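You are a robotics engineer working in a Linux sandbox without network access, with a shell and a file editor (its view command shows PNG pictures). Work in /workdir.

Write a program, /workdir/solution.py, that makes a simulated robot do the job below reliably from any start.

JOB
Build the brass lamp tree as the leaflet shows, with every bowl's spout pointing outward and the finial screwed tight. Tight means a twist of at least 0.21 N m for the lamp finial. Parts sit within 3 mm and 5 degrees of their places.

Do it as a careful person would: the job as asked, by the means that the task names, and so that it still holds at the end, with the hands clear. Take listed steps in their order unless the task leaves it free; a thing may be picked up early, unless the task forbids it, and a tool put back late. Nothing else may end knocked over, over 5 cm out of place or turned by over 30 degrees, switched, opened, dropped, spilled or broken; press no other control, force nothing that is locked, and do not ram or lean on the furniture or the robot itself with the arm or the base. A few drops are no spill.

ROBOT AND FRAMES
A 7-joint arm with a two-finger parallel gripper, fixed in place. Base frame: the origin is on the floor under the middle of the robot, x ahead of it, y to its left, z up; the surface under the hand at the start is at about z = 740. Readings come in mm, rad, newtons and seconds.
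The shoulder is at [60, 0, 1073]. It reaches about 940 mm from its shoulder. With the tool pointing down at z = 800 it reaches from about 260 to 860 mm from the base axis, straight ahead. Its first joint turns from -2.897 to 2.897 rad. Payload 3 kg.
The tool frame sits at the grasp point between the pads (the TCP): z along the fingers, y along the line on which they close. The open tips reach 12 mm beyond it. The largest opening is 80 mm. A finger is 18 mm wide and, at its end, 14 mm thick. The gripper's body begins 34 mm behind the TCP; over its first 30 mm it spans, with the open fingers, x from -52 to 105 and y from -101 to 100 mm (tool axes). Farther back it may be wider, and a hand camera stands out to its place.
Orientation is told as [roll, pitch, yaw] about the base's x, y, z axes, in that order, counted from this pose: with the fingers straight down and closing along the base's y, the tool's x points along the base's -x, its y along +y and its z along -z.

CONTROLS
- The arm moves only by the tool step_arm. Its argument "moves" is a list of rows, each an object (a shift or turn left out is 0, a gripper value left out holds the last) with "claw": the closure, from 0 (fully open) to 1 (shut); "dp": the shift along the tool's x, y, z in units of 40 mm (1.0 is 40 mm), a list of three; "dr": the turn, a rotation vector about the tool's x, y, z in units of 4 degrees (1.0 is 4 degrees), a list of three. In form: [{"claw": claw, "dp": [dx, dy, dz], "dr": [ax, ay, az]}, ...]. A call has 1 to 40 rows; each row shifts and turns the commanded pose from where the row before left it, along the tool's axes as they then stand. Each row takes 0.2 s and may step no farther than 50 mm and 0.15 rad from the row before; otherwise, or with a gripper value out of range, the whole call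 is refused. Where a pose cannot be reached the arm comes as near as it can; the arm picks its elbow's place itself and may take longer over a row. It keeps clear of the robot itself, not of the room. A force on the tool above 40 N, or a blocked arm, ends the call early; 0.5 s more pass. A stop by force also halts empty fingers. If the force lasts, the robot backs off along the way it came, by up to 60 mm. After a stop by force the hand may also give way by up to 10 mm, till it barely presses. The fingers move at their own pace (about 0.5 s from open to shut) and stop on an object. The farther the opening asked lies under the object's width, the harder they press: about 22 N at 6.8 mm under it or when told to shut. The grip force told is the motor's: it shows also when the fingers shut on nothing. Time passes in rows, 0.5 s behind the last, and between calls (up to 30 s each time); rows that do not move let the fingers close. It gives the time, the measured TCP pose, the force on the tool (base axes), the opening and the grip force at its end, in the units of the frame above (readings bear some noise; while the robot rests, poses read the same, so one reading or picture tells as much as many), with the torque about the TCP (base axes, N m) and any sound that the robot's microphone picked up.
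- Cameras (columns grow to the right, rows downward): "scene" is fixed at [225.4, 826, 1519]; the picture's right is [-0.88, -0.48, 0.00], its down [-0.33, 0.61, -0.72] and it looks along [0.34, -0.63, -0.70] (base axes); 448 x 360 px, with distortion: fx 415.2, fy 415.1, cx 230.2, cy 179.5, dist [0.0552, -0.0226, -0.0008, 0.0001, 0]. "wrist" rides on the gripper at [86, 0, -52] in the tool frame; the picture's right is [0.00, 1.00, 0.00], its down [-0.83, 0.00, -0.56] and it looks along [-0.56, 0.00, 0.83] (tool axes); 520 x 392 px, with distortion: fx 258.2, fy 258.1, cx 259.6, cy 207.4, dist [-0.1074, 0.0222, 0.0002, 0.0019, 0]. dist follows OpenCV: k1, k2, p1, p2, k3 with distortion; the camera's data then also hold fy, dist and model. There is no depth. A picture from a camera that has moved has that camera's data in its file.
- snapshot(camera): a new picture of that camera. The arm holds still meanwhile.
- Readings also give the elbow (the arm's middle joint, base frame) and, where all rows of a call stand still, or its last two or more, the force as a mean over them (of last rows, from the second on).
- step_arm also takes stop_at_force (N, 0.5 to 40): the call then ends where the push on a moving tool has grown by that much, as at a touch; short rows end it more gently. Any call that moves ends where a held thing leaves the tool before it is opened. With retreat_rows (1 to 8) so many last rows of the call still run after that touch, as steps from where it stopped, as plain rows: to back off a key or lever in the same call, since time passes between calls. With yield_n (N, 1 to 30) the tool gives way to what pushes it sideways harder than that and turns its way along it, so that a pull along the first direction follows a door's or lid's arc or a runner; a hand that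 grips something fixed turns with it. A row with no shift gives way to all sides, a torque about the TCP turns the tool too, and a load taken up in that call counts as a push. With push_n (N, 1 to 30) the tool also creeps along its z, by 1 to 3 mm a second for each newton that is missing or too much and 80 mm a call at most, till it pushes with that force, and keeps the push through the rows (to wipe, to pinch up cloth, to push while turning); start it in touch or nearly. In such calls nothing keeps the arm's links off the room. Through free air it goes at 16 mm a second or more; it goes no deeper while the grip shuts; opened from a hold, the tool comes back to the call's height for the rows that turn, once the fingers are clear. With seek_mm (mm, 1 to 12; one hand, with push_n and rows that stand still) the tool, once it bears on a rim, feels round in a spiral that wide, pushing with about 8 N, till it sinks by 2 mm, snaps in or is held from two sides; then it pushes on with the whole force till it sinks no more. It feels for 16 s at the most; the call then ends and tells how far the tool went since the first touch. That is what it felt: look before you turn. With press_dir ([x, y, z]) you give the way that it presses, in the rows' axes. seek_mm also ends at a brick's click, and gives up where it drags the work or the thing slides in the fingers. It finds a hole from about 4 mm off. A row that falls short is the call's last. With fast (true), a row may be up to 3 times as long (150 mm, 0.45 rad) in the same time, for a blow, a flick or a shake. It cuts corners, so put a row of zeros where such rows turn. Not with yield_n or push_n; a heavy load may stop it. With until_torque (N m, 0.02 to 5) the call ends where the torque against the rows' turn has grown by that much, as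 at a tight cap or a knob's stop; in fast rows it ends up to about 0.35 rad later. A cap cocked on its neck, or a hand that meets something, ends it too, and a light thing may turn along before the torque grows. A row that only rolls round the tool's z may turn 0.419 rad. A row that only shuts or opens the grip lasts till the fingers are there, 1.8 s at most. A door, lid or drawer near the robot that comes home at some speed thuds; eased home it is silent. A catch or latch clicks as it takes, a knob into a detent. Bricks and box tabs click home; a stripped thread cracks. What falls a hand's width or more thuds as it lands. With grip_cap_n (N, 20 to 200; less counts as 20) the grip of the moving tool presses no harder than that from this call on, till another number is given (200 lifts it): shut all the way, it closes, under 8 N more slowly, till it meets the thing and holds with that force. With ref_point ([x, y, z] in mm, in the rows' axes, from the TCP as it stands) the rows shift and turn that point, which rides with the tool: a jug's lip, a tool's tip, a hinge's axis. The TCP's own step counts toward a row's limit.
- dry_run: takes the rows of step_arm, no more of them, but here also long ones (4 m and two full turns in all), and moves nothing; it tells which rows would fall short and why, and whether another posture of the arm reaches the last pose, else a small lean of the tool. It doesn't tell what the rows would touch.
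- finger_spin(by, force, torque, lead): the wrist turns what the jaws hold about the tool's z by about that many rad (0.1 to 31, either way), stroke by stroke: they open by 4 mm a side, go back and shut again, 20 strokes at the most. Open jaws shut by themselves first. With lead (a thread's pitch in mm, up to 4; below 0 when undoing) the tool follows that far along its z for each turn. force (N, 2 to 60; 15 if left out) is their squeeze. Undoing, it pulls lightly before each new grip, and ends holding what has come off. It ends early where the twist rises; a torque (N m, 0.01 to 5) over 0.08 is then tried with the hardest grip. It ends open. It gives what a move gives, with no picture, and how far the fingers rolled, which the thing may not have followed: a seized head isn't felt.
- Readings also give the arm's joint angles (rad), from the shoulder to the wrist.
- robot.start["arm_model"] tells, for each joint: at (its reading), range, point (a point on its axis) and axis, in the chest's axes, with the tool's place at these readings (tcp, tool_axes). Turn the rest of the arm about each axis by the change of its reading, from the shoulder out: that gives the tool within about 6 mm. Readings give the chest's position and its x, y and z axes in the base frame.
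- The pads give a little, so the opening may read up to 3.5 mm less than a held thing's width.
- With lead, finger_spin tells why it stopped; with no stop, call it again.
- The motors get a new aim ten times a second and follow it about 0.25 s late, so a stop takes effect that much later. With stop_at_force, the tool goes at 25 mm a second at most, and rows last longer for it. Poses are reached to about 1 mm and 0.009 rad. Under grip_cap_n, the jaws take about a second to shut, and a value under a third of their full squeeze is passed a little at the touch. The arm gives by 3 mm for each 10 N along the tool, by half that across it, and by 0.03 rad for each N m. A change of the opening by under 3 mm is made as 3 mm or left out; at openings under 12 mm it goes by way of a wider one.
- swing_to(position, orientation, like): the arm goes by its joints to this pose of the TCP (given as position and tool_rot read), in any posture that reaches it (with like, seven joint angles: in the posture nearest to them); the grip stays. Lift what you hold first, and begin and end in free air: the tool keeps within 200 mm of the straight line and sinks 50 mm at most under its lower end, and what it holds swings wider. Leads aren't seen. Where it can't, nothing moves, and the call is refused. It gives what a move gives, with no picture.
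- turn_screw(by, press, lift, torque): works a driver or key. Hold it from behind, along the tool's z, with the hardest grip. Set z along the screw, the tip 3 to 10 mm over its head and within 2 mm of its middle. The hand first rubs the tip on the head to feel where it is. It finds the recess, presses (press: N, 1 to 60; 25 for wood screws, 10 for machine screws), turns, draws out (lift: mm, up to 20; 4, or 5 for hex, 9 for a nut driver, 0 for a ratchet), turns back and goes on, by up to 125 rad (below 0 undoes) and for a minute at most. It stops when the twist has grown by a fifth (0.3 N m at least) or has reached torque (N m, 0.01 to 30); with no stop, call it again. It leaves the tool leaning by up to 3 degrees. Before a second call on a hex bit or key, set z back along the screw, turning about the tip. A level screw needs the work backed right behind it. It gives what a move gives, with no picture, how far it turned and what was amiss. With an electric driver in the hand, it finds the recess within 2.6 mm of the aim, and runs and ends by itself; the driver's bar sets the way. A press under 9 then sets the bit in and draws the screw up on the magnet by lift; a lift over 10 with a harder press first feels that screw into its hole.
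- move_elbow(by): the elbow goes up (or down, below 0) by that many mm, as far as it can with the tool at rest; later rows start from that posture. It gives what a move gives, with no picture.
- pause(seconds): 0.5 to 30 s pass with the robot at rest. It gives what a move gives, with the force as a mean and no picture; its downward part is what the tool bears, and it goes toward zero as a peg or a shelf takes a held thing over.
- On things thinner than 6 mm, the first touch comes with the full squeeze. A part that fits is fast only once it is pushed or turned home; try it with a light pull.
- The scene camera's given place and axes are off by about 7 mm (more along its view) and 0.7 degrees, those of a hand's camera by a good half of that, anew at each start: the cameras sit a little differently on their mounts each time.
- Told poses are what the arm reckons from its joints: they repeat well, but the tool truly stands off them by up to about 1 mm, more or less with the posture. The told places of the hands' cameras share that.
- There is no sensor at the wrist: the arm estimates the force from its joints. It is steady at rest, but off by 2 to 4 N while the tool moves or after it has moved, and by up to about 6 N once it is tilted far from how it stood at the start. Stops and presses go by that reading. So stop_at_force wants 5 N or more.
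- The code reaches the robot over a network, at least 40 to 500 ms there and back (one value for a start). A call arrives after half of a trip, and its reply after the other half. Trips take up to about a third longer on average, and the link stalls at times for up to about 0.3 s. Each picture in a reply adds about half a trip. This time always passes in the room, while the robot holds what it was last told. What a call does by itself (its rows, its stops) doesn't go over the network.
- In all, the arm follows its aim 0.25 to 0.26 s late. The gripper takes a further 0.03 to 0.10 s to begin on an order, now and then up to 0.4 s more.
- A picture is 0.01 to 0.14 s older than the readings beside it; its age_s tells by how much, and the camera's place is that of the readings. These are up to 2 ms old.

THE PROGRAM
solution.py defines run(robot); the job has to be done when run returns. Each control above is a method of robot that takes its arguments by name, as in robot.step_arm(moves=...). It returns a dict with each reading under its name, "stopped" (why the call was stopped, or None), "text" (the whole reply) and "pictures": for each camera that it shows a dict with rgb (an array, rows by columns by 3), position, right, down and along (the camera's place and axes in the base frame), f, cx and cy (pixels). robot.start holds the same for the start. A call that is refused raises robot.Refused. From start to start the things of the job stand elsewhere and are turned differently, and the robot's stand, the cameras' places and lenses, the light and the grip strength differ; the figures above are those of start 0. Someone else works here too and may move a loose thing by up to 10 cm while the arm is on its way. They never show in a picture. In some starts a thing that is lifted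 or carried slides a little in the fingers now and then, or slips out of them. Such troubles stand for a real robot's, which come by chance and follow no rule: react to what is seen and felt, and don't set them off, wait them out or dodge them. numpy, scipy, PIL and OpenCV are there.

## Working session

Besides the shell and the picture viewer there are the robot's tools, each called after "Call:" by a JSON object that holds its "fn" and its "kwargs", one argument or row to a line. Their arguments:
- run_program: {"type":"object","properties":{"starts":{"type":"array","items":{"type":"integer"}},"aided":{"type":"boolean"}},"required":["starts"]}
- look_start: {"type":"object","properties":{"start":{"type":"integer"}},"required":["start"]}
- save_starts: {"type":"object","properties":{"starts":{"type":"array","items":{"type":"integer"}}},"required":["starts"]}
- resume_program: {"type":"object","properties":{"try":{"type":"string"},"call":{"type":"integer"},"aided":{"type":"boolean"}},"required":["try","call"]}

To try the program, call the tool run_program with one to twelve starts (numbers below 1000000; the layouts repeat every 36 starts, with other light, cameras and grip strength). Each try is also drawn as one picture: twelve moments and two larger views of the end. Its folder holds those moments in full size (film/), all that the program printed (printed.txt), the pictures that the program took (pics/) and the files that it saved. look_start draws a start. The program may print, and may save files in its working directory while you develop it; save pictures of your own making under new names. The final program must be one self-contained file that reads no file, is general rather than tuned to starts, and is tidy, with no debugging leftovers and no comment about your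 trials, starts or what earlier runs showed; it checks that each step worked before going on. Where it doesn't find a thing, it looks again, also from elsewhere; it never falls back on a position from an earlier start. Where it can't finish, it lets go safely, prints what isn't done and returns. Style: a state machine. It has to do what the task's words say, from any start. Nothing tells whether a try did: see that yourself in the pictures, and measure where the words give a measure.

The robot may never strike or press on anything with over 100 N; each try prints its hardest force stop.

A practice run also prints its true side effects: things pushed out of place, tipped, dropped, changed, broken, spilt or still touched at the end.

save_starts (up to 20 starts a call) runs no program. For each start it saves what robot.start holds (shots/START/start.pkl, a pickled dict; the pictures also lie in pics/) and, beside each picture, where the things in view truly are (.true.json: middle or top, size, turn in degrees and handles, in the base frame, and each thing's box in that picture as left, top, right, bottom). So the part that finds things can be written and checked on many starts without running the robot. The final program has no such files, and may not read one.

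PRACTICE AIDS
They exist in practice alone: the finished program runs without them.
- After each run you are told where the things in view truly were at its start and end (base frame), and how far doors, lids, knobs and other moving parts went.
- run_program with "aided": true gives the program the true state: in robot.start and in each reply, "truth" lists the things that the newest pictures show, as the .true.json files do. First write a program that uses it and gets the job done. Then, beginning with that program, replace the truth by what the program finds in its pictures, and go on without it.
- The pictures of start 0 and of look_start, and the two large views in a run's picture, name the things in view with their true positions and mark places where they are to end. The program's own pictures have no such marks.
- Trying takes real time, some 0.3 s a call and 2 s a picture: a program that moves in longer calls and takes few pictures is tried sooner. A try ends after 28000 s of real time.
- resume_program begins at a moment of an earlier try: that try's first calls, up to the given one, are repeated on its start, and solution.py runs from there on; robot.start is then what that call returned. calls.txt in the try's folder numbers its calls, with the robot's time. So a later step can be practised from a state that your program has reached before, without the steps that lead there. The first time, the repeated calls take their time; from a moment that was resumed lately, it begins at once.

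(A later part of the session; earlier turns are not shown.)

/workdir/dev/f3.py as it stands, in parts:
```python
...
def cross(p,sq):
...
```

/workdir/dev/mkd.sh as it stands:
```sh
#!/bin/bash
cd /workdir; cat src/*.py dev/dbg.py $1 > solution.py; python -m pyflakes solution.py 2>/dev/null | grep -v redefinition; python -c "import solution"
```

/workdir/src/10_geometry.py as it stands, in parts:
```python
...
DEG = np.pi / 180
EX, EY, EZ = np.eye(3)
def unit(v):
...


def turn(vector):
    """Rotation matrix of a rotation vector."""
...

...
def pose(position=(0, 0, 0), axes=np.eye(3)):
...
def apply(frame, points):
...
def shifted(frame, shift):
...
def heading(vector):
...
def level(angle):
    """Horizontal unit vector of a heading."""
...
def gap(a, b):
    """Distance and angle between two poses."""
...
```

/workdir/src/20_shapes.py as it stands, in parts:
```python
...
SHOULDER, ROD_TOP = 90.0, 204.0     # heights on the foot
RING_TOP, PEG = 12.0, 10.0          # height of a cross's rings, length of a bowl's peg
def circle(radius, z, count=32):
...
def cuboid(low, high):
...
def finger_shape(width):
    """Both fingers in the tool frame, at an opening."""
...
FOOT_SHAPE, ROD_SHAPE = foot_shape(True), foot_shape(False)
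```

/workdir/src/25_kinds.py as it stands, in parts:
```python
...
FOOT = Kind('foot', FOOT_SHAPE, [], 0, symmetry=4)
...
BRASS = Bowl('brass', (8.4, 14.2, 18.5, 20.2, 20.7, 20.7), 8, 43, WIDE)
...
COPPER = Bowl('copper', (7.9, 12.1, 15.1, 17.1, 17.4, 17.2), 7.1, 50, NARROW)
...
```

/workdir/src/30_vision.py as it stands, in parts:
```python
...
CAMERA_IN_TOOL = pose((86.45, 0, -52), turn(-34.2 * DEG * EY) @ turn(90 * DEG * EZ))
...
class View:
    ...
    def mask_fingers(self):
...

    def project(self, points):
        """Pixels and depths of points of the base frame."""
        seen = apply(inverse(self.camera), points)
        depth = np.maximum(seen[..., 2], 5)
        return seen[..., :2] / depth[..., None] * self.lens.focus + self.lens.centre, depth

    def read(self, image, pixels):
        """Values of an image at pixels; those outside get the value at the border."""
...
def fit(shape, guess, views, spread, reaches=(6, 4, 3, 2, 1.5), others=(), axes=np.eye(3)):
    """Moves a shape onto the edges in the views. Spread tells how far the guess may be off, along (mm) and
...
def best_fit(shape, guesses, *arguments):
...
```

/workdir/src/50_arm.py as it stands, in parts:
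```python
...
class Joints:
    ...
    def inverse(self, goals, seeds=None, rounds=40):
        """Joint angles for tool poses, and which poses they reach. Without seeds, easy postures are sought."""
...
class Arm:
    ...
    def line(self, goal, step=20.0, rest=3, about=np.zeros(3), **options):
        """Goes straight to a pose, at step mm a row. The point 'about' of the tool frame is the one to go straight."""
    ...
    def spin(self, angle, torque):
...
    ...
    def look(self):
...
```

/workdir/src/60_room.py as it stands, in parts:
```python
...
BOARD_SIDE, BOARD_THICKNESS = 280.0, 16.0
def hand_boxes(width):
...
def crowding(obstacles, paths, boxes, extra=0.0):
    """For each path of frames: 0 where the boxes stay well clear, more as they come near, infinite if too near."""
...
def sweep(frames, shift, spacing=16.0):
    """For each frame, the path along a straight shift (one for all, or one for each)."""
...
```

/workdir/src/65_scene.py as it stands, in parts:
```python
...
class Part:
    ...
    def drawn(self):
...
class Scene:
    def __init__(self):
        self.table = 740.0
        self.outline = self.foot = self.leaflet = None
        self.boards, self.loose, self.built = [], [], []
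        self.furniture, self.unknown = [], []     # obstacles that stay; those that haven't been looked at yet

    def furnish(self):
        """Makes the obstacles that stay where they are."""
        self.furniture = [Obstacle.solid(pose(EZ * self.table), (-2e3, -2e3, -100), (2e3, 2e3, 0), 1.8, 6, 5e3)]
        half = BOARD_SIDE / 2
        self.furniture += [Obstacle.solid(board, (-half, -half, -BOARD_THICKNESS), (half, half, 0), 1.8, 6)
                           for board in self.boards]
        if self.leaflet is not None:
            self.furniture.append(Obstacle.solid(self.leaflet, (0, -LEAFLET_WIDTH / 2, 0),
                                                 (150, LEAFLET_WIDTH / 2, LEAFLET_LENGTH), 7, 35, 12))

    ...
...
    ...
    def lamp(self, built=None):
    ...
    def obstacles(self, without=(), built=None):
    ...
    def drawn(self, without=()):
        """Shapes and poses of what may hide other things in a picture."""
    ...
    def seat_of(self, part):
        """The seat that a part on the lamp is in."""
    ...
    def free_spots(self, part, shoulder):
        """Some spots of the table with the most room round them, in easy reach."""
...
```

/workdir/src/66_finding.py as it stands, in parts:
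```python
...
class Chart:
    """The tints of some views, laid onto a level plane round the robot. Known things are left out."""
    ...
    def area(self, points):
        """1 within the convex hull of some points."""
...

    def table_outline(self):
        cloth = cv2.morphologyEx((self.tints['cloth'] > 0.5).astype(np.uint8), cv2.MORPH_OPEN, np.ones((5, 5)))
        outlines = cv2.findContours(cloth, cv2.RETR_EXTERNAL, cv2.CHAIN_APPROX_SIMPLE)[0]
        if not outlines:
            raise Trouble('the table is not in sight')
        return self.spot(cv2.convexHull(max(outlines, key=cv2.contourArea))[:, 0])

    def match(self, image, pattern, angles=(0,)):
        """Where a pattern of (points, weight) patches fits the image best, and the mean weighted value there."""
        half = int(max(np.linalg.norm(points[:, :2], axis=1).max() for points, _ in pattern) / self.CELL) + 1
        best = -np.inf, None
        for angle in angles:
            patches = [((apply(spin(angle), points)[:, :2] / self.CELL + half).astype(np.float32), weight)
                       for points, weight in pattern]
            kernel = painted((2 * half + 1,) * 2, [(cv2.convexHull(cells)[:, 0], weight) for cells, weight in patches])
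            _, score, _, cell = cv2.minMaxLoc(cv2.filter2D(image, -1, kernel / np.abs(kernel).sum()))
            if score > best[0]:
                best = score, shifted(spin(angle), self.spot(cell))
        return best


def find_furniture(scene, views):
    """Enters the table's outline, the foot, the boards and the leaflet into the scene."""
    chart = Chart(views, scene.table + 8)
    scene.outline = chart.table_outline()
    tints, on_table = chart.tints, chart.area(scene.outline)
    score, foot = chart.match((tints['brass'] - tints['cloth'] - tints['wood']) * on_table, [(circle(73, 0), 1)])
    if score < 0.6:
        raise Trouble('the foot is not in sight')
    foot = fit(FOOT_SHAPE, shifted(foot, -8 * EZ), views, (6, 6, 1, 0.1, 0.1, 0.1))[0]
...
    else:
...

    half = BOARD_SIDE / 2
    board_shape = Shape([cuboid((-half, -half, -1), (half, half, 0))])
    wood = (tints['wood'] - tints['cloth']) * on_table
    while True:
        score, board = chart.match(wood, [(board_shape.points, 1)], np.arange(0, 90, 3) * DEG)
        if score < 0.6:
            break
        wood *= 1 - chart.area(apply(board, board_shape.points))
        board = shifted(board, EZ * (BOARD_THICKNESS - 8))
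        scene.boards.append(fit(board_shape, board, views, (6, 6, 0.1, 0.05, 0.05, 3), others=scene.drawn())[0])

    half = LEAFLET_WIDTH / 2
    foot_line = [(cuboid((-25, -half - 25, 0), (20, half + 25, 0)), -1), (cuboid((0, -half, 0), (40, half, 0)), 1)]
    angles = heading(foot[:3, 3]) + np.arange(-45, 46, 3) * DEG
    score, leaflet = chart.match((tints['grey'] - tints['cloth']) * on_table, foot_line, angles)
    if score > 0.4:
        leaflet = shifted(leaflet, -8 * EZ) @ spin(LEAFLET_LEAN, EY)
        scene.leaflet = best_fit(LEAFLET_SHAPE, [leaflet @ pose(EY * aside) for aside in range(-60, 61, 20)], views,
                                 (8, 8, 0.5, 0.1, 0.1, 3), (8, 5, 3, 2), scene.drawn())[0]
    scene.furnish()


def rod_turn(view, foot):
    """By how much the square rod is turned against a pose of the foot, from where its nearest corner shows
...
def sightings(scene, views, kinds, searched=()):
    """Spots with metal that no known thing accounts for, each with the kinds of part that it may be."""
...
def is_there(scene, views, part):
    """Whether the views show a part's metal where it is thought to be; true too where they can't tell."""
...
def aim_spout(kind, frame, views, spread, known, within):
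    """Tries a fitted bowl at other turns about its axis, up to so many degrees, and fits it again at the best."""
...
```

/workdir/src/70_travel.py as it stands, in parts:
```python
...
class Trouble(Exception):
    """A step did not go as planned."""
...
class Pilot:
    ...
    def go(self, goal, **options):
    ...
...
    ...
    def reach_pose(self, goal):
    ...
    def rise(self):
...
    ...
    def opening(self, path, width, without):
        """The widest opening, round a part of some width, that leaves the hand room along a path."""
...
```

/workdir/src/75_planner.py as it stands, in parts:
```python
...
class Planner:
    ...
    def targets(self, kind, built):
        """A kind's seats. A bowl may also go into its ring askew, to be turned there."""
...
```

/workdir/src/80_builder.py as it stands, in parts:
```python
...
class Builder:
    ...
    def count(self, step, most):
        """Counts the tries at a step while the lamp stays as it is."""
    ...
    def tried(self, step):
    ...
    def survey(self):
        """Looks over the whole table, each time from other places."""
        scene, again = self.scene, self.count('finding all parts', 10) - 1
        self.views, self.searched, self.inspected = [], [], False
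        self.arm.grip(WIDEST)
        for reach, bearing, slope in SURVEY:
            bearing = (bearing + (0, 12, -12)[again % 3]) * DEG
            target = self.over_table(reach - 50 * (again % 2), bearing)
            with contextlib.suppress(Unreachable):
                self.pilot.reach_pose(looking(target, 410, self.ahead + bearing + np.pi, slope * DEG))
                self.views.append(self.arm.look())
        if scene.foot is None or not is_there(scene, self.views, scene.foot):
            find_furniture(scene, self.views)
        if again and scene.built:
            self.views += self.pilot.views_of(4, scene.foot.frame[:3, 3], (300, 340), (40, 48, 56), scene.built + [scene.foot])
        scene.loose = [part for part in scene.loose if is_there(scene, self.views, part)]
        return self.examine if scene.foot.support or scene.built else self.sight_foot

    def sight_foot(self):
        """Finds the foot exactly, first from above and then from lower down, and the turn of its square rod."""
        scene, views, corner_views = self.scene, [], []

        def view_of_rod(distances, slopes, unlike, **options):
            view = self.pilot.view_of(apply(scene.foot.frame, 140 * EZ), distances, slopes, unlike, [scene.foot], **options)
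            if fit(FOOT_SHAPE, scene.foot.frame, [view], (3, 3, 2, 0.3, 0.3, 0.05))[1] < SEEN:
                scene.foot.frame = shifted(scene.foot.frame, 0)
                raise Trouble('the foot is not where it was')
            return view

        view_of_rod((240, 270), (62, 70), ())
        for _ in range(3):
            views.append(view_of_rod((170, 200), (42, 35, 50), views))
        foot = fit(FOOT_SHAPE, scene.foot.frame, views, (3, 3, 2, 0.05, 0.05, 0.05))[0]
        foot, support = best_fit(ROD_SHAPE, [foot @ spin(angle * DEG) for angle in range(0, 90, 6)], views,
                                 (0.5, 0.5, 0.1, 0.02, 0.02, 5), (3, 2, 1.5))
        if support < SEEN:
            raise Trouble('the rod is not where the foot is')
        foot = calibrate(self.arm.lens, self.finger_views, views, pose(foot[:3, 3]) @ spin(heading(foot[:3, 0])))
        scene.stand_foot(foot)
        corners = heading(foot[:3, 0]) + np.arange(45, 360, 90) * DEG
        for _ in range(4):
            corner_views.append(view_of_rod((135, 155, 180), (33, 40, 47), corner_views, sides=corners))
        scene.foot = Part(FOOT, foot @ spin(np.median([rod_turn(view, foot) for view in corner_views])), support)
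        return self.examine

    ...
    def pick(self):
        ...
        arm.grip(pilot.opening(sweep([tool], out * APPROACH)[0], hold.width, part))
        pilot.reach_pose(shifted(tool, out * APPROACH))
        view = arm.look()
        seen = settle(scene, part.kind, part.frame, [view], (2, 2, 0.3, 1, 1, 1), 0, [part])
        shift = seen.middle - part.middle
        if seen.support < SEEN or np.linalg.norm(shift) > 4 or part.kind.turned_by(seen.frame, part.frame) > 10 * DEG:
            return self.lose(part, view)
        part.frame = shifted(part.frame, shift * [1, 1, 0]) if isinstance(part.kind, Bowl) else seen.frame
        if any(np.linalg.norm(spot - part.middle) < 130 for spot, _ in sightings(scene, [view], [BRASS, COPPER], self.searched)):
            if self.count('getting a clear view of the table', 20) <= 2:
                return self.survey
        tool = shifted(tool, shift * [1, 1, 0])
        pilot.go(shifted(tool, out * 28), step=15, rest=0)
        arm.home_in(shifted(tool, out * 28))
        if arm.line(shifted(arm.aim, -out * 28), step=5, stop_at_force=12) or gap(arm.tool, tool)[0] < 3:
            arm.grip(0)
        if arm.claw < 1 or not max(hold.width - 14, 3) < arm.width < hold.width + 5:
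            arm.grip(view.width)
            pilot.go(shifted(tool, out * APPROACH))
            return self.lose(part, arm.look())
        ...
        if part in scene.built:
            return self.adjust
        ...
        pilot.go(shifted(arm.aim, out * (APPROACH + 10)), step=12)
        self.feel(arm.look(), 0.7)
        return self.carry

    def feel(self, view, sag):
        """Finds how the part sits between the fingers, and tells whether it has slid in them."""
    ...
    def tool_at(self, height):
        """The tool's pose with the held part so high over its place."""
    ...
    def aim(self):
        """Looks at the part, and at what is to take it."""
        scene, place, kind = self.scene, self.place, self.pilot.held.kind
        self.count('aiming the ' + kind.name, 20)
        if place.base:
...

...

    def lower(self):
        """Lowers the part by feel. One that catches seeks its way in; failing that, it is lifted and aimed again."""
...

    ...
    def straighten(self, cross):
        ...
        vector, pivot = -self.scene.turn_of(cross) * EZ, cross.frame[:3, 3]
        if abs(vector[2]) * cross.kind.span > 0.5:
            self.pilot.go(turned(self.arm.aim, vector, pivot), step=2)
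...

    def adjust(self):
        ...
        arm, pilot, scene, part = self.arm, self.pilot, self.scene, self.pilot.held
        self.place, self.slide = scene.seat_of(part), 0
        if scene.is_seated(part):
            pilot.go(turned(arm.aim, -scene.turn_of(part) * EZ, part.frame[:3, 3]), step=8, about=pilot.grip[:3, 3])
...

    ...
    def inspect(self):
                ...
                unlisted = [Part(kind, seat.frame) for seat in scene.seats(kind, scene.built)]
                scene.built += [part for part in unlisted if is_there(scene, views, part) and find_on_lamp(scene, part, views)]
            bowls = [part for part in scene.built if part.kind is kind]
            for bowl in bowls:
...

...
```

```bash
        arm, pilot, scene = self.arm, self.pilot, self.scene
        if pilot.held and not pilot.dropped():
            if pilot.held not in scene.built:
                pilot.rise()
                pilot.set_down(self.taken)
            arm.grip(arm.width + 12)
        pilot.held = None
        pilot.rise()

    def give_up(self, reason):
        with contextlib.suppress(Trouble, self.arm.robot.Refused):
            self.let_go()
        missing = [(kind.count - sum(part.kind is kind for part in self.scene.built), kind.name) for kind in KINDS]
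        print('Not finished: gave up %s.' % reason)
        print('Not mounted:', ', '.join('%d x %s' % item for item in missing if item[0]) or 'nothing')
        if not self.tight:
            print('The finial is not screwed tight.')


def run(robot):
    Builder(robot).run()
EOF
python - <<'EOF'
import re
def sub(f,a,b):
    s=open(f).read(); assert s.count(a)==1,(f,a,s.count(a)); open(f,'w').write(s.replace(a,b))
# arm
sub('src/50_arm.py','''        reply = self.robot.finger_spin(by=angle, force=15, torque=torque, lead=1)
        self.note(reply)
        self.claw = 1 - self.width / WIDEST
        return reply
''','''        """Screws in what stands between the fingers, and tells whether its twist rose to the torque."""
        self.note(self.robot.finger_spin(by=angle, force=15, torque=torque, lead=THREAD_PITCH))
        self.claw = 1 - self.width / WIDEST
        return 'twist' in (self.stopped or '')
''')
sub('src/50_arm.py',"        self.force, self.stopped, self.text = np.array(reply['wrist_force']), reply['stopped'], reply['text']\n","        self.stopped = reply['stopped']\n")
sub('src/25_kinds.py',"FINIAL_HOME = 190.0     # its height once it is screwed down\n","FINIAL_HOME = 190.0     # its height once it is screwed down\nTHREAD_PITCH = 1.0\n")
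# scene
sub('src/65_scene.py','''    def all_of(self, kind):''','''    def stand_foot(self, frame):
        """Takes the height of the table and the boards from a pose of the foot."""
        self.foot.frame, self.table = frame, frame[2, 3]
        self.boards = [shifted(board, EZ * (self.table + BOARD_THICKNESS - board[2, 3])) for board in self.boards]
        self.furnish()

    def shift_lamp(self, part, frame):
        """Gives the foot or a cross a new pose. The whole lamp follows a marked shift, the bowls follow their cross."""
        shift = (frame - part.frame)[:3, 3] * [1, 1, 0]
        if np.linalg.norm(shift) > 1.5:
            for other in [self.foot, *self.built]:
                other.frame = shifted(other.frame, shift)
        if part is not self.foot:
            for bowl in self.built:
                if isinstance(bowl.kind, Bowl) and bowl.kind.cross is part.kind:
                    bowl.frame = frame @ inverse(part.frame) @ bowl.frame
            part.frame = frame

    def all_of(self, kind):''')
sub('src/65_scene.py','''    def lamp_before(self, kind):''','''    def is_seated(self, part):
        """Whether a part of the lamp is down in its seat. The finial may be anywhere on its thread."""
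        offset = (part.frame - self.seat_of(part).frame)[:3, 3]
        if part.kind is FINIAL:
            offset[2] -= np.clip(offset[2], FINIAL_HOME - FINIAL.seat, 0)
        return np.linalg.norm(offset) < 3 and abs(part.frame[2, 2]) > np.cos(5 * DEG)

    def turn_of(self, part):
        """By how much a part of the lamp is turned against its seat."""
        return wrap(heading(part.frame[:3, 0]) - heading(self.seat_of(part).frame[:3, 0]))

    def lamp_before(self, kind):''')
# finding
sub('src/66_finding.py','''# --------------------------------------------------------------------------
class Chart:''','''# --------------------------------------------------------------------------
SEEN = 0.33     # the least support of a fit that counts


class Chart:''')
sub('src/66_finding.py','''    scene.foot, scene.boards = Part(FOOT, foot), []
''','''    if scene.built:
        scene.shift_lamp(scene.foot, foot)
    else:
        scene.foot = Part(FOOT, foot)
    scene.boards = []
''')
sub('src/66_finding.py','''    between the two beside it; and how sharp that corner is."""''','''    between the two beside it."""''')
sub('src/66_finding.py',"np.pi / 2), slope[corner]","np.pi / 2)")
open('src/66_finding.py','a').write('''def find_in_fingers(kind, grip, view, sag):
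    """The pose of a held part and its support. It keeps close to the grip, and sags by about so many mm at most,
    unless the picture is clearly better explained by its having slid or turned."""
    guess, axes = view.tool @ grip, view.tool[:3, :3]
    frame, support = fit(kind.shape, guess, [view], (0.7, 0.7, sag, 1, 1, 1.5), (5, 4, 3, 2, 1.5))
    down = -unit(way_out(view.tool))
    guesses = [shifted(view.tool @ spin(pitch * DEG, EY) @ grip, down * slide + np.cross(down, axes[:, 1]) * aside)
               for slide, aside, pitch in itertools.product((0, 5, 10), (-5, 0, 5), (-20, 0, 20))]
    guesses += [view.tool @ spin(twist * DEG) @ grip for twist in (-30, -15, 15, 30)]
    moved, better = best_fit(kind.shape, guesses, [view], (2, 1, 2, 3, 8, 5), (8, 6, 4, 3, 2, 1.5), (), axes)
    if better > max(support + 0.08, 0.42):
        frame, support = moved, better
    if isinstance(kind, Bowl) and unit(apply(inverse(frame), view.camera[:3, 3]) - 25 * EZ)[2] > np.sin(50 * DEG):
        turned_frame, better = aim_spout(kind, frame, [view], (0.3, 0.3, 0.3, 0.5, 0.5, 3), (), 20)
        if better > support + 0.01:
            frame, support = turned_frame, better
    return frame, support


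def find_rod(scene, foot, views, held=()):
    """The pose of the foot that puts its rod where the views show it, and its support."""
    others = [*scene.drawn([foot]), *held]
    frame, support = fit(ROD_SHAPE, foot.frame, views, (1, 1, 0.3, 0.02, 0.02, 0.02), (5, 4, 3, 2, 1.5), others)
    if support < SEEN:
        frame, support = fit(FOOT_SHAPE, foot.frame, views, (2, 2, 0.3, 0.02, 0.02, 0.02), (8, 6, 4, 3, 2, 1.5), others)
    return frame, support


def find_cross(scene, cross, views, held=()):
    """The pose of a cross that lies on its seat, and its support."""
    seat = scene.seat_of(cross).frame
    guesses = [pose([*cross.frame[:2, 3], seat[2, 3]]) @ spin(heading(cross.frame[:3, 0]) + angle * DEG) for angle in (0, -4, 4)]
    return best_fit(cross.kind.shape, guesses, views, (1, 1, 0.3, 0.2, 0.2, 3), (8, 6, 4, 3, 2, 1.5), [*scene.drawn([cross]), *held])


def find_on_lamp(scene, part, views):
    """Brings the pose of a part on the lamp up to date, and tells whether the views show it there."""
    kind, tight = part.kind, (1, 1, 0.3, 0.5, 0.5, 3)
    if isinstance(kind, Bowl):
        cross = scene.all_of(kind.cross)[0]
        frame, support = find_cross(scene, cross, views)
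        if support > SEEN:
            scene.shift_lamp(cross, frame)
    seat, known = scene.seat_of(part), scene.drawn([part])
    seated = seat.frame @ spin(scene.turn_of(part) if kind.symmetry else 0)
    depths = np.arange(0, FINIAL.seat - FINIAL_HOME + 1, 1.5) if kind is FINIAL else [0]
    frame, support = best_fit(kind.shape, [shifted(seated, -depth * EZ) for depth in depths], views, tight, (5, 4, 3, 2, 1.5), known)
    if isinstance(kind, Bowl):
        frame, support = aim_spout(kind, frame, views, tight, known, 12 if support > 0.5 else 180)
    if support < 0.5:
        raised = [shifted(frame, height * EZ) for height in np.arange(3, seat.entry + 3, 4)]
        stuck, better = best_fit(kind.shape, raised, views, (2, 2, 2, 5, 5, 5), (8, 6, 4, 3, 2, 1.5), known)
        if better > support + 0.12:
            frame, support = stuck, better
    if support > SEEN:
        if isinstance(kind, Cross):
            scene.shift_lamp(part, frame)
        part.frame = frame
    return support > SEEN


''')
# pilot
sub('src/70_travel.py','''    def reach(self, goal, angles):
        """Goes straight if the goal is near, the way free and the posture alike, else travels."""
        distance, angle = gap(self.arm.aim, goal)
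        tools = np.array([between(self.arm.aim, goal, share) for share in np.linspace(0, 1, 12)])
        if (distance < 160 and angle < 50 * DEG and np.abs(angles - self.arm.angles).max() < 1.0
                and self.joints.inverse(tools[-1:], [self.arm.angles], 20)[1][0] and self.path_is_clear(tools[1:], None, 2)):
            self.go(goal, step=25)
''','''    def goes_straight(self, goal):
        """Whether the straight way to a pose is free and within reach."""
        tools = np.array([between(self.arm.aim, goal, share) for share in np.linspace(0, 1, 12)])
        return self.joints.inverse(tools[-1:], [self.arm.angles], 20)[1][0] and self.path_is_clear(tools[1:], None, 2)

    def reach(self, goal, angles):
        """Goes straight if the goal is near, the way free and the posture alike, else travels."""
        distance, angle = gap(self.arm.aim, goal)
        if distance < 160 and angle < 50 * DEG and np.abs(angles - self.arm.angles).max() < 1.0 and self.goes_straight(goal):
            self.go(goal, step=25)
''')
sub('src/70_travel.py',"                    self.go(goal, step=30)\n","                    self.go(goal, step=20)\n")
sub('src/70_travel.py','''    def opening(self, path, width, without):''','''    def dropped(self):
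        return self.arm.width < 2

    def rise(self):
        """Lifts the hand a little, unless something known is over it."""
        path = sweep([self.arm.aim], EZ * 60, 10)[0]
        fixed = self.scene.lamp() + self.scene.furniture
        if path[0, 2, 3] < self.scene.table + 280 and np.isfinite(crowding(fixed, path[None, 2:], hand_boxes(self.arm.width), -2)[0]):
            self.arm.line(path[-1], step=12, stop_at_force=20)

    def set_down(self, taken):
        """Lowers the held part onto a free spot until it touches, with the hand leaning as it did at 'taken'."""
        shoulder = self.joints.shoulder
        for spot, swerve in itertools.product(self.scene.free_spots(self.held, shoulder), (0, 60, -60, 120, -120, 180)):
            axes = turn(EZ * (heading(spot - shoulder) - heading(taken[:3, 3] - shoulder) + swerve * DEG)) @ taken[:3, :3]
            corners = np.vstack([cuboid(*box) for box in hand_boxes(self.arm.width + 12)]) @ axes.T
            low = pose(spot + EZ * (2.5 - corners[:, 2].min()), axes)
            path = sweep([low], 70 * EZ)
            if np.isfinite(crowding(self.scene.obstacles([self.held]), path, hand_boxes(self.arm.width + 12))[0]):
                with contextlib.suppress(Unreachable):
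                    self.reach_pose(path[0, -1])
                    self.arm.line(low, step=3, stop_at_force=7)
                    return
        raise Trouble('there is no free spot on the table')

    def opening(self, path, width, without):''')
sub('src/70_travel.py','''        raise Trouble('there is no place to look from')

''','''        raise Trouble('there is no place to look from')

    def views_of(self, count, target, distances, slopes, without):
        """Pictures of a point from several sides."""
        views = []
        for _ in range(count):
            views.append(self.view_of(target, distances, slopes, views, without))
        return views

''')
sub('src/75_planner.py','''    def turning(self, part):
        """A move that turns a bowl in its ring until the spout points outward, or None."""''','''    def adjusting(self, part):
        """A move that brings a part of the lamp to its seat without lifting it off, or None."""''')
# harness
s=open('dev/dbg.py').read()
s=s.replace("'calibrate survey sight_foot examine choose pick carry aim lower turn_bowl release check inspect screw finish recover'","'calibrate survey sight_foot examine choose pick carry aim lower adjust release check_table check_lamp inspect screw finish recover'")
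a=s.index("_feel=Builder.feel"); b=s.index("import os")
s=s[:a]+'''_fif=find_in_fingers
def find_in_fingers(kind,grip,view,sag):
    f,s=_fif(kind,grip,view,sag); m=pose(kind.shape.middle); say('       feel v%d'%G.pics,dps(f@m,view.tool@grip@m),'s%.2f'%s); return f,s
_settle=settle
def settle(scene,kind,guess,views,*a,**k):
    p=_settle(scene,kind,guess,views,*a,**k)
    if G.state!='examine': say('       settle v%d'%G.pics,kind.name,dps(p.frame,guess),'s%.2f'%p.support)
    return p
def _base(f):
    def g(scene,part,views,held=()):
        r=f(scene,part,views,held)
        if G.state=='aim' or r[1]<0.4: say('       base v%d'%G.pics,part.kind.name,dps(r[0],part.frame),'s%.2f'%r[1])
        return r
    return g
find_rod,find_cross=_base(find_rod),_base(find_cross)
_fol=find_on_lamp
def find_on_lamp(scene,part,views):
    G.sup=0; r=_fol(scene,part,views); st=scene.seat_of(part)
    say('       lamp v%d'%G.pics,part.kind.name,r,(part.frame-st.frame)[:3,3].round(1),'t%.1f y%.1f'%(tilt(part.frame)/DEG,scene.turn_of(part)/DEG),'x%.1f'%(scene.turn_of(st.base)/DEG) if st.base is not scene.foot else '','s%.2f'%fit(part.kind.shape,part.frame,views,(.05,)*6,(1.5,),scene.drawn([part]))[1]); return r
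_rt=rod_turn
def rod_turn(v,f):
    r=_rt(v,f); say('       rod %.1f'%(r/DEG)); return r
'''+s[b:]
s=s.replace("        if name=='check' and isinstance(m.part.kind,Bowl) and m.part in s.scene.built: x+=' spout %.1f'%(s.spout_error(m.part)/DEG)\n","")
s=s.replace("x=' short %.1f F %s'%(s.short_by(),s.arm.force)","x=' short %.1f F %s'%(s.short_by(),G.last['wrist_force'])")
s=s.replace("x+=' w %.1f'%s.arm.width","x+=' w %.1f F%.0f'%(s.arm.width,G.last['gripper_force'])")
s=s.replace("        try: nxt=f(s)","        if name=='choose': pickle.dump(dict(dump(s),mount=s.arm.lens.mount,white=s.arm.lens.white,ahead=s.ahead,tight=s.tight,inspected=s.inspected,claw=s.arm.claw),open('state_%d.pkl'%G.calls,'wb'))\n        try: nxt=f(s)")
s=s.replace("        if name=='choose' and not os.path.exists('scene.pkl'): pickle.dump(dump(s),open('scene.pkl','wb'))\n","")
s=s.replace("'turn_bowl','recover')","'adjust','recover')")
s=s.replace("    t0=time.time(); G.B=Builder(Spy(robot)); G.B.run();","    t0=time.time(); G.B=restore(robot) if RESUME else Builder(Spy(robot)); G.B.run();")
s=s.replace("DEV_STOP=None\n","DEV_STOP=RESUME=None\n")
s=s.replace("; print('file read ok')","")
s+='''def restore(robot):
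    d=pickle.load(open('/workdir/runs/%s/state_%d.pkl'%RESUME,'rb')); prep(robot); G.calls=RESUME[1]+2
    robot.start['pictures']['scene']=dict(position=np.array([0,0,1500.]),along=np.array([.5,0,-.7]))
    B=G.B=Builder(Spy(robot)); s=B.scene; KN={k.name:k for k in KINDS}
    B.ahead,B.tight,B.inspected,B.arm.claw,B.arm.lens.mount,B.arm.lens.white=d['ahead'],d['tight'],d['inspected'],d['claw'],d['mount'],d['white']
    s.outline,s.boards,s.leaflet,s.table=d['outline'],d['boards'],d['leaflet'],d['table']; s.foot=Part(FOOT,d['foot'],1)
    s.loose=[Part(KN[n],f) for n,f in d['loose']]; s.built=[Part(KN[n],f) for n,f in d['built']]; s.furnish()
    B.finger_views=[B.arm.look()]; B.calibrate=B.choose; return B
'''
open('dev/dbg.py','w').write(s)
EOF
dev/mkd.sh; cat dev/h5.py
```

```text
from lib import *
np.set_printoptions(precision=2)
cases=[]
for run in sys.argv[1:]:
  prior=None; seen=0
  for n in pics_of(run):
    d=pickle.load(open(f'/workdir/runs/{run}/v%03d.pkl'%n,'rb'))
    if not d['held']: prior=None; continue
    if d['state'] in('pick','turn_bowl'): prior=d['held'][1]; seen=0
    seen+=1
    if prior is None or seen>2: continue
    v=vload(run,n); k=KN[d['held'][0]]; T=v.tool@prior; r=terr(d['truth'],k,T)
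    if r is None or abs(r[2]-r[3])>5 or np.linalg.norm(r[0])>4.5: continue
    cases.append((run,n,v,k,T))
pickle.dump([(a,b,T) for a,b,_,_,T in cases],open('held.pkl','wb'))
def ev(name,f):
    rows=[]
    for run,n,v,k,T in cases:
        T2,s=f(v,k,T); r=terr(v.d['truth'],k,T2); rows.append((run,k,v.tool[:3,:3],r,s))
    off={run:np.mean([r[0]*[1,1,0] for a,_,_,r,_ in rows if a==run],0) for run in sys.argv[1:]}
    for g,sel in (('brass',lambda k:k is BRASS),('copper',lambda k:k is COPPER),('cross',lambda k:isinstance(k,Cross)),('round',lambda k:not k.symmetry)):
        E=np.array([[*(R.T@(r[0]-off[a])),r[1] if r[3]<10 else np.nan,r[2]-r[3],s] for a,k,R,r,s in rows if sel(k)])
        print('%-8s %-6s n%d mean'%(name,g,len(E)),np.nanmean(E,0),'sd',np.nanstd(E,0)[:5],'max',np.nanmax(np.abs(E),0)[:5].round(1))
ev('prior',lambda v,k,T:(T,0))
ev('wide',lambda v,k,T:fit(k.shape,T,[v],(3,1,3,5,10,5),(8,6,4,3,2,1.5),axes=v.tool[:3,:3]))
ev('tight',lambda v,k,T:fit(k.shape,T,[v],(.7,.7,.7,1,1,2),(5,4,3,2,1.5),axes=v.tool[:3,:3]))
```

```bash
cd /workdir && cat > dev/ed.py <<'EOF'
def sub(f,a,b):
    import glob
    f=glob.glob('/workdir/src/%s*'%f)[0] if f[0].isdigit() else f
    s=open(f).read(); assert s.count(a)==1,(f,a[:60],s.count(a)); open(f,'w').write(s.replace(a,b))
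def between(f,a,b,new):
    import glob
    f=glob.glob('/workdir/src/%s*'%f)[0] if f[0].isdigit() else f
    s=open(f).read(); assert s.count(a)==1,(f,a,s.count(a)); i=s.index(a); j=s.index(b,i+len(a)); open(f,'w').write(s[:i]+new+s[j:])
EOF
python - <<'EOF'
exec(open('dev/ed.py').read())
sub('80','''        if scene.foot is None or not is_there(scene, self.views, scene.foot):
            find_furniture(scene, self.views)
        if again and scene.built:
''','''        find_furniture(scene, self.views)
        if scene.built:
''')
sub('80',"self.examine if scene.foot.support or scene.built else self.sight_foot","self.examine if scene.built else self.sight_foot")
sub('80',"                scene.foot.frame = shifted(scene.foot.frame, 0)\n","")
sub('80',"scene.foot = Part(FOOT, foot @ spin(np.median([rod_turn(view, foot) for view in corner_views])), support)","scene.foot.frame = foot @ spin(np.median([rod_turn(view, foot) for view in corner_views]))")
sub('80','''        if any(np.linalg.norm(spot - part.middle) < 130 for spot, _ in sightings(scene, [view], [BRASS, COPPER], self.searched)):
            if self.count('getting a clear view of the table', 20) <= 2:
                return self.survey
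''','''        strangers = [spot for spot, _ in sightings(scene, [view], [BRASS, COPPER], self.searched)]
        if any(np.linalg.norm(spot - part.middle) < 130 for spot in strangers) and self.tried('finding all parts') < 4:
            return self.survey
''')
between('80','''        scene, place, kind = self.scene, self.place, self.pilot.held.kind
        self.count('aiming''','''    def lower(self):''','''        scene, kind = self.scene, self.pilot.held.kind
        self.count('aiming the ' + kind.name, 20)
        if self.place.base:
            self.place = min(self.move.places, key=lambda place: sum(gap(place.frame, self.place.frame)))
            self.pilot.go(self.lookout(), step=12)
        view, place = self.arm.look(), self.place
        if self.feel(view, 2):
            return self.carry
        if place.base:
            find = find_rod if place.base is scene.foot else find_cross
            base, support = find(scene, place.base, [view], [(kind.shape, view.tool @ self.pilot.grip)])
            if support < SEEN:
                raise Trouble('the %s is not where it was' % place.base.kind.name)
            self.place = place._replace(frame=base @ inverse(place.base.frame) @ place.frame)
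            scene.shift_lamp(place.base, base)
            self.move = self.move._replace(places=self.planner.targets(kind, scene.built))
        return self.lower

    def lookout(self):
        """A pose near the way in from which the camera sees it past the held part; the rod, from the side."""
        pilot, place, on_rod = self.pilot, self.place, self.place.base is self.scene.foot
        mouth = apply(place.base.frame, ROD_TOP * EZ) if on_rod else apply(place.frame, PEG * EZ)
        points = mouth + np.vstack([circle(4, 0, 6), circle(4, -12 * on_rod, 6)])
        over, view = self.tool_at(place.entry + 25), self.finger_views[0].at_width(self.arm.width)
        free = view.free([(pilot.held.kind.shape, view.tool @ pilot.grip)])
        shifts = [level(side * DEG) * reach for reach in (15, 30, 45, 60, 75) for side in range(0, 360, 30)]
        for tool in [over] + [shifted(over, shift) for shift in shifts]:
            aslant = not on_rod or unit(apply(tool, CAMERA_IN_TOOL[:3, 3]) - mouth)[2] < np.cos(20 * DEG)
            shown = view.read(free, view.project(apply(view.tool @ inverse(tool), points))[0]).all()
            if aslant and shown and pilot.goes_straight(tool):
                return tool
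        return over

''')
sub('30','''    def project(self, points):''','''    def at_width(self, width):
        """The same view with the fingers at another opening, to tell what they would hide."""
        view = copy.copy(self)
        view.fingers = finger_shape(width)[0]
        view.mask_fingers()
        return view

    def project(self, points):''')
sub('80',"        if abs(vector[2]) * cross.kind.span > 0.5:","        if abs(vector[2]) * cross.kind.span > 0.5 and not self.tight:")
sub('80','''        self.place, self.slide = scene.seat_of(part), 0
''','''        self.feel(arm.look(), 0.7)
        part.frame = arm.tool @ pilot.grip
        self.place = scene.seat_of(part)
''')
sub('80',"scene.built += [part for part in unlisted if is_there(scene, views, part) and find_on_lamp(scene, part, views)]",
"scene.built += [part for part in unlisted\n                                if is_there(scene, views, part) and find_on_lamp(scene, part, views) and part.support > 0.45]")
# finding
between('66','def find_furniture','''    half = BOARD_SIDE / 2''','''def find_furniture(scene, views):
    """Enters the table's outline, the foot, the boards and the leaflet into the scene."""
    chart = Chart(views, scene.table + 8)
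    scene.outline = chart.table_outline(scene.outline)
    tints, on_table = chart.tints, chart.area(scene.outline)
    score, foot = chart.match((tints['brass'] - tints['cloth'] - tints['wood']) * on_table, [(circle(73, 0), 1)])
    if score < 0.6:
        raise Trouble('the foot is not in sight')
    guesses = [shifted(foot, -8 * EZ)] + ([scene.foot.frame] if scene.built else [])
    foot = best_fit(FOOT_SHAPE, guesses, views, (6, 6, 1, 0.1, 0.1, 0.1), (6, 4, 3, 2, 1.5), [part.drawn for part in scene.built])[0]
    if scene.built:
        scene.shift_lamp(scene.foot, foot)
    else:
        scene.foot = Part(FOOT, foot)

''')
sub('66',"    wood = (tints['wood'] - tints['cloth']) * on_table\n","    wood, boards = (tints['wood'] - tints['cloth']) * on_table, []\n")
sub('66',"        scene.boards.append(fit(board_shape, board, views, (6, 6, 0.1, 0.05, 0.05, 3), others=scene.drawn())[0])\n","        boards.append(fit(board_shape, board, views, (6, 6, 0.1, 0.05, 0.05, 3), others=scene.drawn())[0])\n    scene.boards = max(boards, scene.boards, key=len)\n")
sub('66',"    if score > 0.4:\n","    if score > 0.4 and scene.leaflet is None:\n")
between('66','    def table_outline(self):','    def match(','''    def table_outline(self, known):
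        """The outline of the cloth that shows, joined to the one known so far."""
        cloth = cv2.morphologyEx((self.tints['cloth'] > 0.5).astype(np.uint8), cv2.MORPH_OPEN, np.ones((5, 5)))
        outlines = cv2.findContours(cloth, cv2.RETR_EXTERNAL, cv2.CHAIN_APPROX_SIMPLE)[0]
        if not outlines:
            raise Trouble('the table is not in sight')
        corners = np.vstack([self.spot(max(outlines, key=cv2.contourArea)[:, 0]), known])
        return corners[ConvexHull(corners[:, :2]).vertices]

''')
sub('65',"        self.table = 740.0\n        self.outline = self.foot = self.leaflet = None\n","        self.table, self.outline = 740.0, np.zeros((0, 3))\n        self.foot = self.leaflet = None\n")
sub('66','''    if isinstance(kind, Bowl):
        frame, support = aim_spout(kind, frame, views, tight, known, 12 if support > 0.5 else 180)
''','''    if isinstance(kind, Bowl):
        frame, support = aim_spout(kind, frame, views, tight, known, 12 if support > 0.5 else 180)
    elif isinstance(kind, Cross):
        frame, support = find_cross(scene, part, views)
''')
sub('66','''        part.frame = frame
    return support > SEEN''','''        part.frame, part.support = frame, support
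    return support > SEEN''')
between('70','    def rise(self):','    def opening(','''    def rise(self):
        """Lifts the hand straight up over the lamp's height, or as far as nothing known is in the way."""
        fixed, boxes = self.scene.lamp() + self.scene.furniture, hand_boxes(self.arm.width)
        path = sweep([self.arm.aim], EZ * max(self.scene.table + ROD_TOP + 80 - self.arm.aim[2, 3], 0), 10)[0]
        free = np.isfinite(crowding(fixed, path[:, None], boxes, -2)) & self.joints.inverse(path)[1]
        self.arm.line(path[np.argmin(np.r_[True, True, free[2:], False]) - 1], step=15)

    def set_down(self, taken):
        """Lowers the held part until it touches: on a free spot if it can, with the hand leaning as it did at 'taken'."""
        shoulder, boxes = self.joints.shoulder, hand_boxes(self.arm.width + 12)

        def lowest(spot, axes):
            corners = np.vstack([cuboid(*box) for box in boxes]) @ axes.T
            return pose([*spot[:2], self.scene.table + 2.5 - corners[:, 2].min()], axes)

        for spot, swerve in itertools.product(self.scene.free_spots(self.held, shoulder), (0, 60, -60, 120, -120, 180)):
            about = heading(spot - shoulder) - heading(taken[:3, 3] - shoulder) + swerve * DEG
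            path = sweep([lowest(spot, turn(EZ * about) @ taken[:3, :3])], 70 * EZ)
            if np.isfinite(crowding(self.scene.obstacles([self.held]), path, boxes)[0]):
                with contextlib.suppress(Unreachable):
                    self.reach_pose(path[0, -1])
                    break
        self.arm.line(lowest(self.arm.aim[:3, 3], self.arm.aim[:3, :3]), step=3, stop_at_force=7)

''')
EOF
dev/mkd.sh
```

```text
(no output)
```

Call:
{"fn": "run_program", "kwargs": {
  "starts": [0,5,13],
  "aided": true
}}

```text
start 0: the program ran to its end; ended at 2760 s after 1380 calls; force stops 0; side effects: none; picture: runs/025_start0/film.png
truly, at the start (base frame, mm): lamp tree foot middle [732.0, 121.0, 842.0], turned 177.0 degrees; brass lamp bowl middle [518.0, 385.0, 753.0], turned -92.0 degrees; brass lamp bowl middle [511.0, 282.0, 753.0], turned -94.0 degrees; brass lamp bowl middle [471.0, 473.0, 753.0], turned 165.0 degrees; brass lamp bowl middle [611.0, 305.0, 759.0], turned -69.0 degrees; copper lamp bowl middle [496.0, -24.0, 753.0], turned 115.0 degrees; copper lamp bowl middle [551.0, -221.0, 748.0], turned -24.0 degrees; copper lamp bowl middle [470.0, -135.0, 753.0], turned -39.0 degrees; copper lamp bowl middle [465.0, -313.0, 753.0], turned -121.0 degrees; wide lamp cross middle [758.0, 349.0, 769.0], turned 3.0 degrees; lamp stem middle [848.0, -3.0, 765.0], turned 83.0 degrees; narrow lamp cross middle [833.0, -263.0, 768.0], turned 117.0 degrees; lamp finial middle [710.0, 1.0, 754.0], turned 40.0 degrees; copper bowl board middle [705.0, -185.0, 748.0], turned -90.0 degrees
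truly, at the end (base frame, mm): lamp tree foot middle [732.0, 121.0, 842.0], turned 177.0 degrees; brass lamp bowl middle [738.0, 213.0, 846.0], turned 178.0 degrees; brass lamp bowl middle [824.0, 115.0, 846.0], turned 85.0 degrees; brass lamp bowl middle [726.0, 29.0, 845.0], turned -3.0 degrees; brass lamp bowl middle [640.0, 128.0, 845.0], turned -93.0 degrees; copper lamp bowl middle [780.0, 163.0, 921.0], turned 131.0 degrees; copper lamp bowl middle [774.0, 73.0, 921.0], turned 42.0 degrees; copper lamp bowl middle [691.0, 169.0, 921.0], turned -139.0 degrees; copper lamp bowl middle [684.0, 80.0, 921.0], turned -48.0 degrees; wide lamp cross middle [732.0, 121.0, 843.0], turned -4.0 degrees; lamp stem middle [732.0, 122.0, 881.0], turned -81.0 degrees; narrow lamp cross middle [732.0, 121.0, 918.0], turned 131.0 degrees; lamp finial middle [482.0, 221.0, 754.0], turned -25.0 degrees; brass bowl board middle [705.0, 415.0, 748.0], turned -90.0 degrees
Not finished: gave up getting on after "the foot is not where it was".
Not mounted: 1 x finial
The finial is not screwed tight.
clock 2759 {'survey': 12, 'examine': 33, 'pick': 23, 'adjust': 2, 'recover': 11}

start 5: the program ran to its end; ended at 2191 s after 1181 calls; force stops 0; side effects: none; picture: runs/025_start5/film.png
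truly, at the start (base frame, mm): lamp tree foot middle [631.0, -347.0, 842.0], turned 42.0 degrees; brass lamp bowl middle [858.0, -77.0, 759.0], turned -149.0 degrees; brass lamp bowl middle [664.0, -132.0, 753.0], turned 63.0 degrees; brass lamp bowl middle [736.0, 69.0, 753.0], turned -32.0 degrees; brass lamp bowl middle [796.0, 25.0, 753.0], turned -81.0 degrees; copper lamp bowl middle [441.0, -364.0, 753.0], turned 2.0 degrees; copper lamp bowl middle [319.0, -385.0, 753.0], turned -137.0 degrees; copper lamp bowl middle [279.0, -428.0, 753.0], turned 52.0 degrees; copper lamp bowl middle [260.0, -516.0, 753.0], turned 73.0 degrees; wide lamp cross middle [919.0, -219.0, 769.0], turned -90.0 degrees; lamp stem middle [618.0, -580.0, 781.0], turned -18.0 degrees; narrow lamp cross middle [482.0, -704.0, 768.0], turned -45.0 degrees; lamp finial middle [576.0, -452.0, 752.0], turned 55.0 degrees
truly, at the end (base frame, mm): lamp tree foot middle [631.0, -347.0, 842.0], turned 42.0 degrees; brass lamp bowl middle [700.0, -285.0, 845.0], turned 133.0 degrees; brass lamp bowl middle [563.0, -408.0, 846.0], turned -48.0 degrees; brass lamp bowl middle [570.0, -278.0, 845.0], turned -138.0 degrees; brass lamp bowl middle [693.0, -415.0, 845.0], turned 42.0 degrees; copper lamp bowl middle [695.0, -350.0, 921.0], turned 87.0 degrees; copper lamp bowl middle [635.0, -283.0, 921.0], turned 178.0 degrees; wide lamp cross middle [631.0, -347.0, 843.0], turned 132.0 degrees; lamp stem middle [632.0, -347.0, 881.0], turned 70.0 degrees; narrow lamp cross middle [632.0, -347.0, 918.0], turned 177.0 degrees; lamp finial middle [590.0, -85.0, 752.0], turned -118.0 degrees; brass bowl board middle [898.0, -170.0, 748.0], turned -135.0 degrees
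Not finished: gave up getting on after "the foot is not where it was".
Not mounted: 1 x finial
The finial is not screwed tight.
clock 2191 {'survey': 10, 'examine': 33, 'pick': 22, 'adjust': 0, 'recover': 9}

start 13: the program ran to its end; ended at 2850 s after 1463 calls; force stops 0; side effects: none; picture: runs/025_start13/film.png
truly, at the start (base frame, mm): lamp tree foot middle [608.0, 63.0, 842.0], turned 23.0 degrees; brass lamp bowl middle [519.0, 380.0, 759.0], turned -102.0 degrees; brass lamp bowl middle [445.0, 358.0, 753.0], turned -85.0 degrees; brass lamp bowl middle [355.0, 395.0, 753.0], turned 47.0 degrees; brass lamp bowl middle [524.0, 233.0, 759.0], turned -67.0 degrees; copper lamp bowl middle [407.0, -138.0, 753.0], turned 121.0 degrees; copper lamp bowl middle [350.0, -260.0, 753.0], turned 5.0 degrees; copper lamp bowl middle [536.0, -78.0, 753.0], turned -93.0 degrees; copper lamp bowl middle [284.0, -166.0, 753.0], turned -160.0 degrees; wide lamp cross middle [708.0, 402.0, 769.0], turned -89.0 degrees; lamp stem middle [774.0, -144.0, 756.0], turned 92.0 degrees; narrow lamp cross middle [743.0, -287.0, 768.0], turned 100.0 degrees; lamp finial middle [593.0, -136.0, 768.0], turned -114.0 degrees
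truly, at the end (base frame, mm): lamp tree foot middle [608.0, 63.0, 842.0], turned 23.0 degrees; brass lamp bowl middle [644.0, -22.0, 845.0], turned 23.0 degrees; brass lamp bowl middle [523.0, 28.0, 846.0], turned -66.0 degrees; brass lamp bowl middle [573.0, 148.0, 845.0], turned -158.0 degrees; copper lamp bowl middle [584.0, 4.0, 921.0], turned -22.0 degrees; copper lamp bowl middle [667.0, 39.0, 921.0], turned 68.0 degrees; copper lamp bowl middle [632.0, 122.0, 921.0], turned 158.0 degrees; copper lamp bowl middle [549.0, 87.0, 921.0], turned -112.0 degrees; wide lamp cross middle [608.0, 63.0, 843.0], turned 113.0 degrees; lamp stem middle [608.0, 63.0, 881.0], turned 102.0 degrees; narrow lamp cross middle [608.0, 63.0, 918.0], turned 68.0 degrees; lamp finial middle [354.0, -369.0, 752.0], turned -149.0 degrees; copper bowl board middle [605.0, -235.0, 748.0], turned -90.0 degrees
Not finished: gave up getting on after "the foot is not where it was".
Not mounted: 1 x finial
The finial is not screwed tight.
clock 2850 {'survey': 14, 'examine': 44, 'pick': 27, 'adjust': 2, 'recover': 9}
```

```bash
cd /workdir; grep -h "base v.*foot" runs/025_start*/log.txt | cut -c1-90 | sed 's/  */ /g' | head -24; echo; for s in 0 5 13; do echo == $s; grep -n "!!\|STOP\|refused" runs/025_start$s/log.txt | cut -c1-150| grep -v "foot is not where" ; grep -h "rod \|sight_foot" runs/025_start$s/log.txt | tr -s ' ' | tr '\n' ' '; grep -h " pick " runs/025_start$s/log.txt | head -1; done
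```

```text
 base v57 foot d[ 0.1 -0.5 0. ] r[0. 0. 0.] s0.49
 base v90 foot d[0.3 3.7 0. ] r[0. 0. 0.] s0.80
 base v94 foot d[ 0.8 0. -0.2] r[0. 0. 0.] s0.56
 base v140 foot d[0.1 0. 0. ] r[-0. 0. -0.] s0.12
 base v172 foot d[0.6 0. 0. ] r[ 0. -0. 0.] s0.11
 base v190 foot d[0.8 0.2 0. ] r[ 0. -0. 0.] s0.13
 base v208 foot d[0.1 0.1 0. ] r[-0. 0. 0.] s0.13
 base v228 foot d[0.4 0.2 0. ] r[-0. 0. -0.] s0.10
 base v248 foot d[ 0.5 -0.3 0. ] r[-0. 0. -0.] s0.09
 base v268 foot d[ 0.4 -0.1 -0. ] r[ 0. -0. 0.] s0.11
 base v297 foot d[-0.1 -0. -0. ] r[-0. 0. 0.] s0.12
 base v315 foot d[-0.1 -0.1 0. ] r[ 0. -0. -0.] s0.16
 base v46 foot d[ 0.2 0.1 -0. ] r[-0. -0. -0.] s0.54
 base v156 foot d[-1.1 0.3 -0.2] r[-0. 0. -0.] s0.78
 base v160 foot d[-0.1 0.3 0. ] r[-0. -0. -0.] s0.45
 base v187 foot d[-0.6 0.4 0.1] r[-0. 0. -0.] s0.11
 base v208 foot d[-0.1 -1.3 0.1] r[-0. 0. -0.] s0.09
 base v229 foot d[-0.4 -1.2 -0.1] r[-0. 0. -0.] s0.09
 base v250 foot d[ 0.2 -1.4 -0.1] r[-0. 0. -0.] s0.10
 base v273 foot d[-0.6 -1. 0.1] r[-0. 0. -0.] s0.10
 base v296 foot d[-0. -0. 0.1] r[-0. 0. -0.] s0.12
 base v317 foot d[ 0.1 -0.8 0.1] r[-0. 0. -0.] s0.10
 base v338 foot d[-0.4 -1.1 0. ] r[-0. 0. -0.] s0.10
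 base v359 foot d[ 0.2 -1. 0. ] r[-0. 0. -0.] s0.10

== 0
123:     refused swing_to it found no way there; nothing moved
147: 867 c429 pick !! Trouble('the copper bowl has turned in the fingers')
148:     STOP step_arm c447 stopped in row 19: touch [1.2, 1.5, 1.1]
239:     STOP step_arm c661 stopped in row 26: touch [0.9, 1.5, 2.4]
242:1376 c700 examine !! Trouble('there is no place to look from')
381:2445 c1227 examine !! Trouble('there is no place to look from')
404:     STOP step_arm c1301 stopped in row 25: touch [0.2, 0.5, 2.2]
427:     STOP step_arm c1378 stopped in row 25: touch [1.0, 1.2, 1.9]
 rod -8.0  rod -5.4  rod -5.1  rod -10.1  87 c28 sight_foot v11-18 cpu2 [730.8 120.9 740.0 y-4.1 t0.0@0]  344 c156 pick v48-49 cpu1  w 28.3 F22
== 5
23:     STOP step_arm c143 stopped in row 5: the held thing left the tool [-0.8, 0.6, 0.1]
24: 275 c130 pick !! Trouble('the arm was stopped on its way')
66:     STOP step_arm c279 stopped in row 28: touch [-0.3, -0.9, -2.4]
217:     STOP step_arm c580 stopped in row 25: touch [0.3, 1.1, 3.0]
240:     STOP step_arm c653 stopped in row 25: touch [-1.0, 1.3, 1.5]
285:     STOP step_arm c804 stopped in row 25: touch [-1.3, 1.3, 3.6]
308:     STOP step_arm c877 stopped in row 25: touch [-1.3, 0.9, 2.5]
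331:     STOP step_arm c952 stopped in row 25: touch [-2.5, 0.9, 2.7]
354:     STOP step_arm c1028 stopped in row 25: touch [-1.2, 1.7, 2.3]
377:     STOP step_arm c1104 stopped in row 25: touch [-0.5, 1.1, 2.0]
400:     STOP step_arm c1179 stopped in row 25: touch [-1.2, 1.4, 2.0]
 rod -0.3  rod -0.2  rod -0.5  rod -0.3  78 c28 sight_foot v11-18 cpu2 [631.9 -346.8 739.9 y42.3 t0.0@0]  rod 1.5  rod -0.6  rod 0.0  rod -0.3  350 c166 sight_foot v51-58 cpu3 [631.9 -346.6 740.0 y42.4 t0.0@0]  275 c130 pick !! Trouble('the arm was stopped on its way')
== 13
78: 519 c259 aim !! Trouble('the wide cross is not where it was')
79:     STOP step_arm c265 stopped in row 24: touch [-0.5, 0.2, 1.9]
172:     STOP step_arm c596 stopped in row 25: touch [-2.1, -1.3, -2.7]
264:     refused swing_to it found no way there; nothing moved
265:     STOP step_arm c777 stopped in row 25: touch [-1.2, 1.3, 0.1]
289:     STOP step_arm c858 stopped in row 25: touch [-0.1, 0.5, 1.4]
313:     STOP step_arm c939 stopped in row 25: touch [-0.1, 1.3, 0.9]
337:     STOP step_arm c1023 stopped in row 25: touch [-1.6, 0.1, 1.4]
362:     STOP step_arm c1116 stopped in row 25: touch [-0.4, -0.4, 1.4]
387:     STOP step_arm c1209 stopped in row 25: touch [-0.5, -0.4, 1.1]
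411:     STOP step_arm c1293 stopped in row 25: touch [-0.5, 0.1, 1.4]
435:     refused swing_to it found no way there; nothing moved
436:     STOP step_arm c1379 stopped in row 25: touch [-1.4, 0.2, 1.5]
460:     STOP step_arm c1461 stopped in row 25: touch [-0.4, 0.5, 2.1]
 rod 2.9  rod 1.9  rod 0.5  rod -0.4  86 c28 sight_foot v11-18 cpu3 [608.2 63.1 739.8 y22.9 t0.0@0]  302 c137 pick v44-45 cpu2  w 27.6 F34
```

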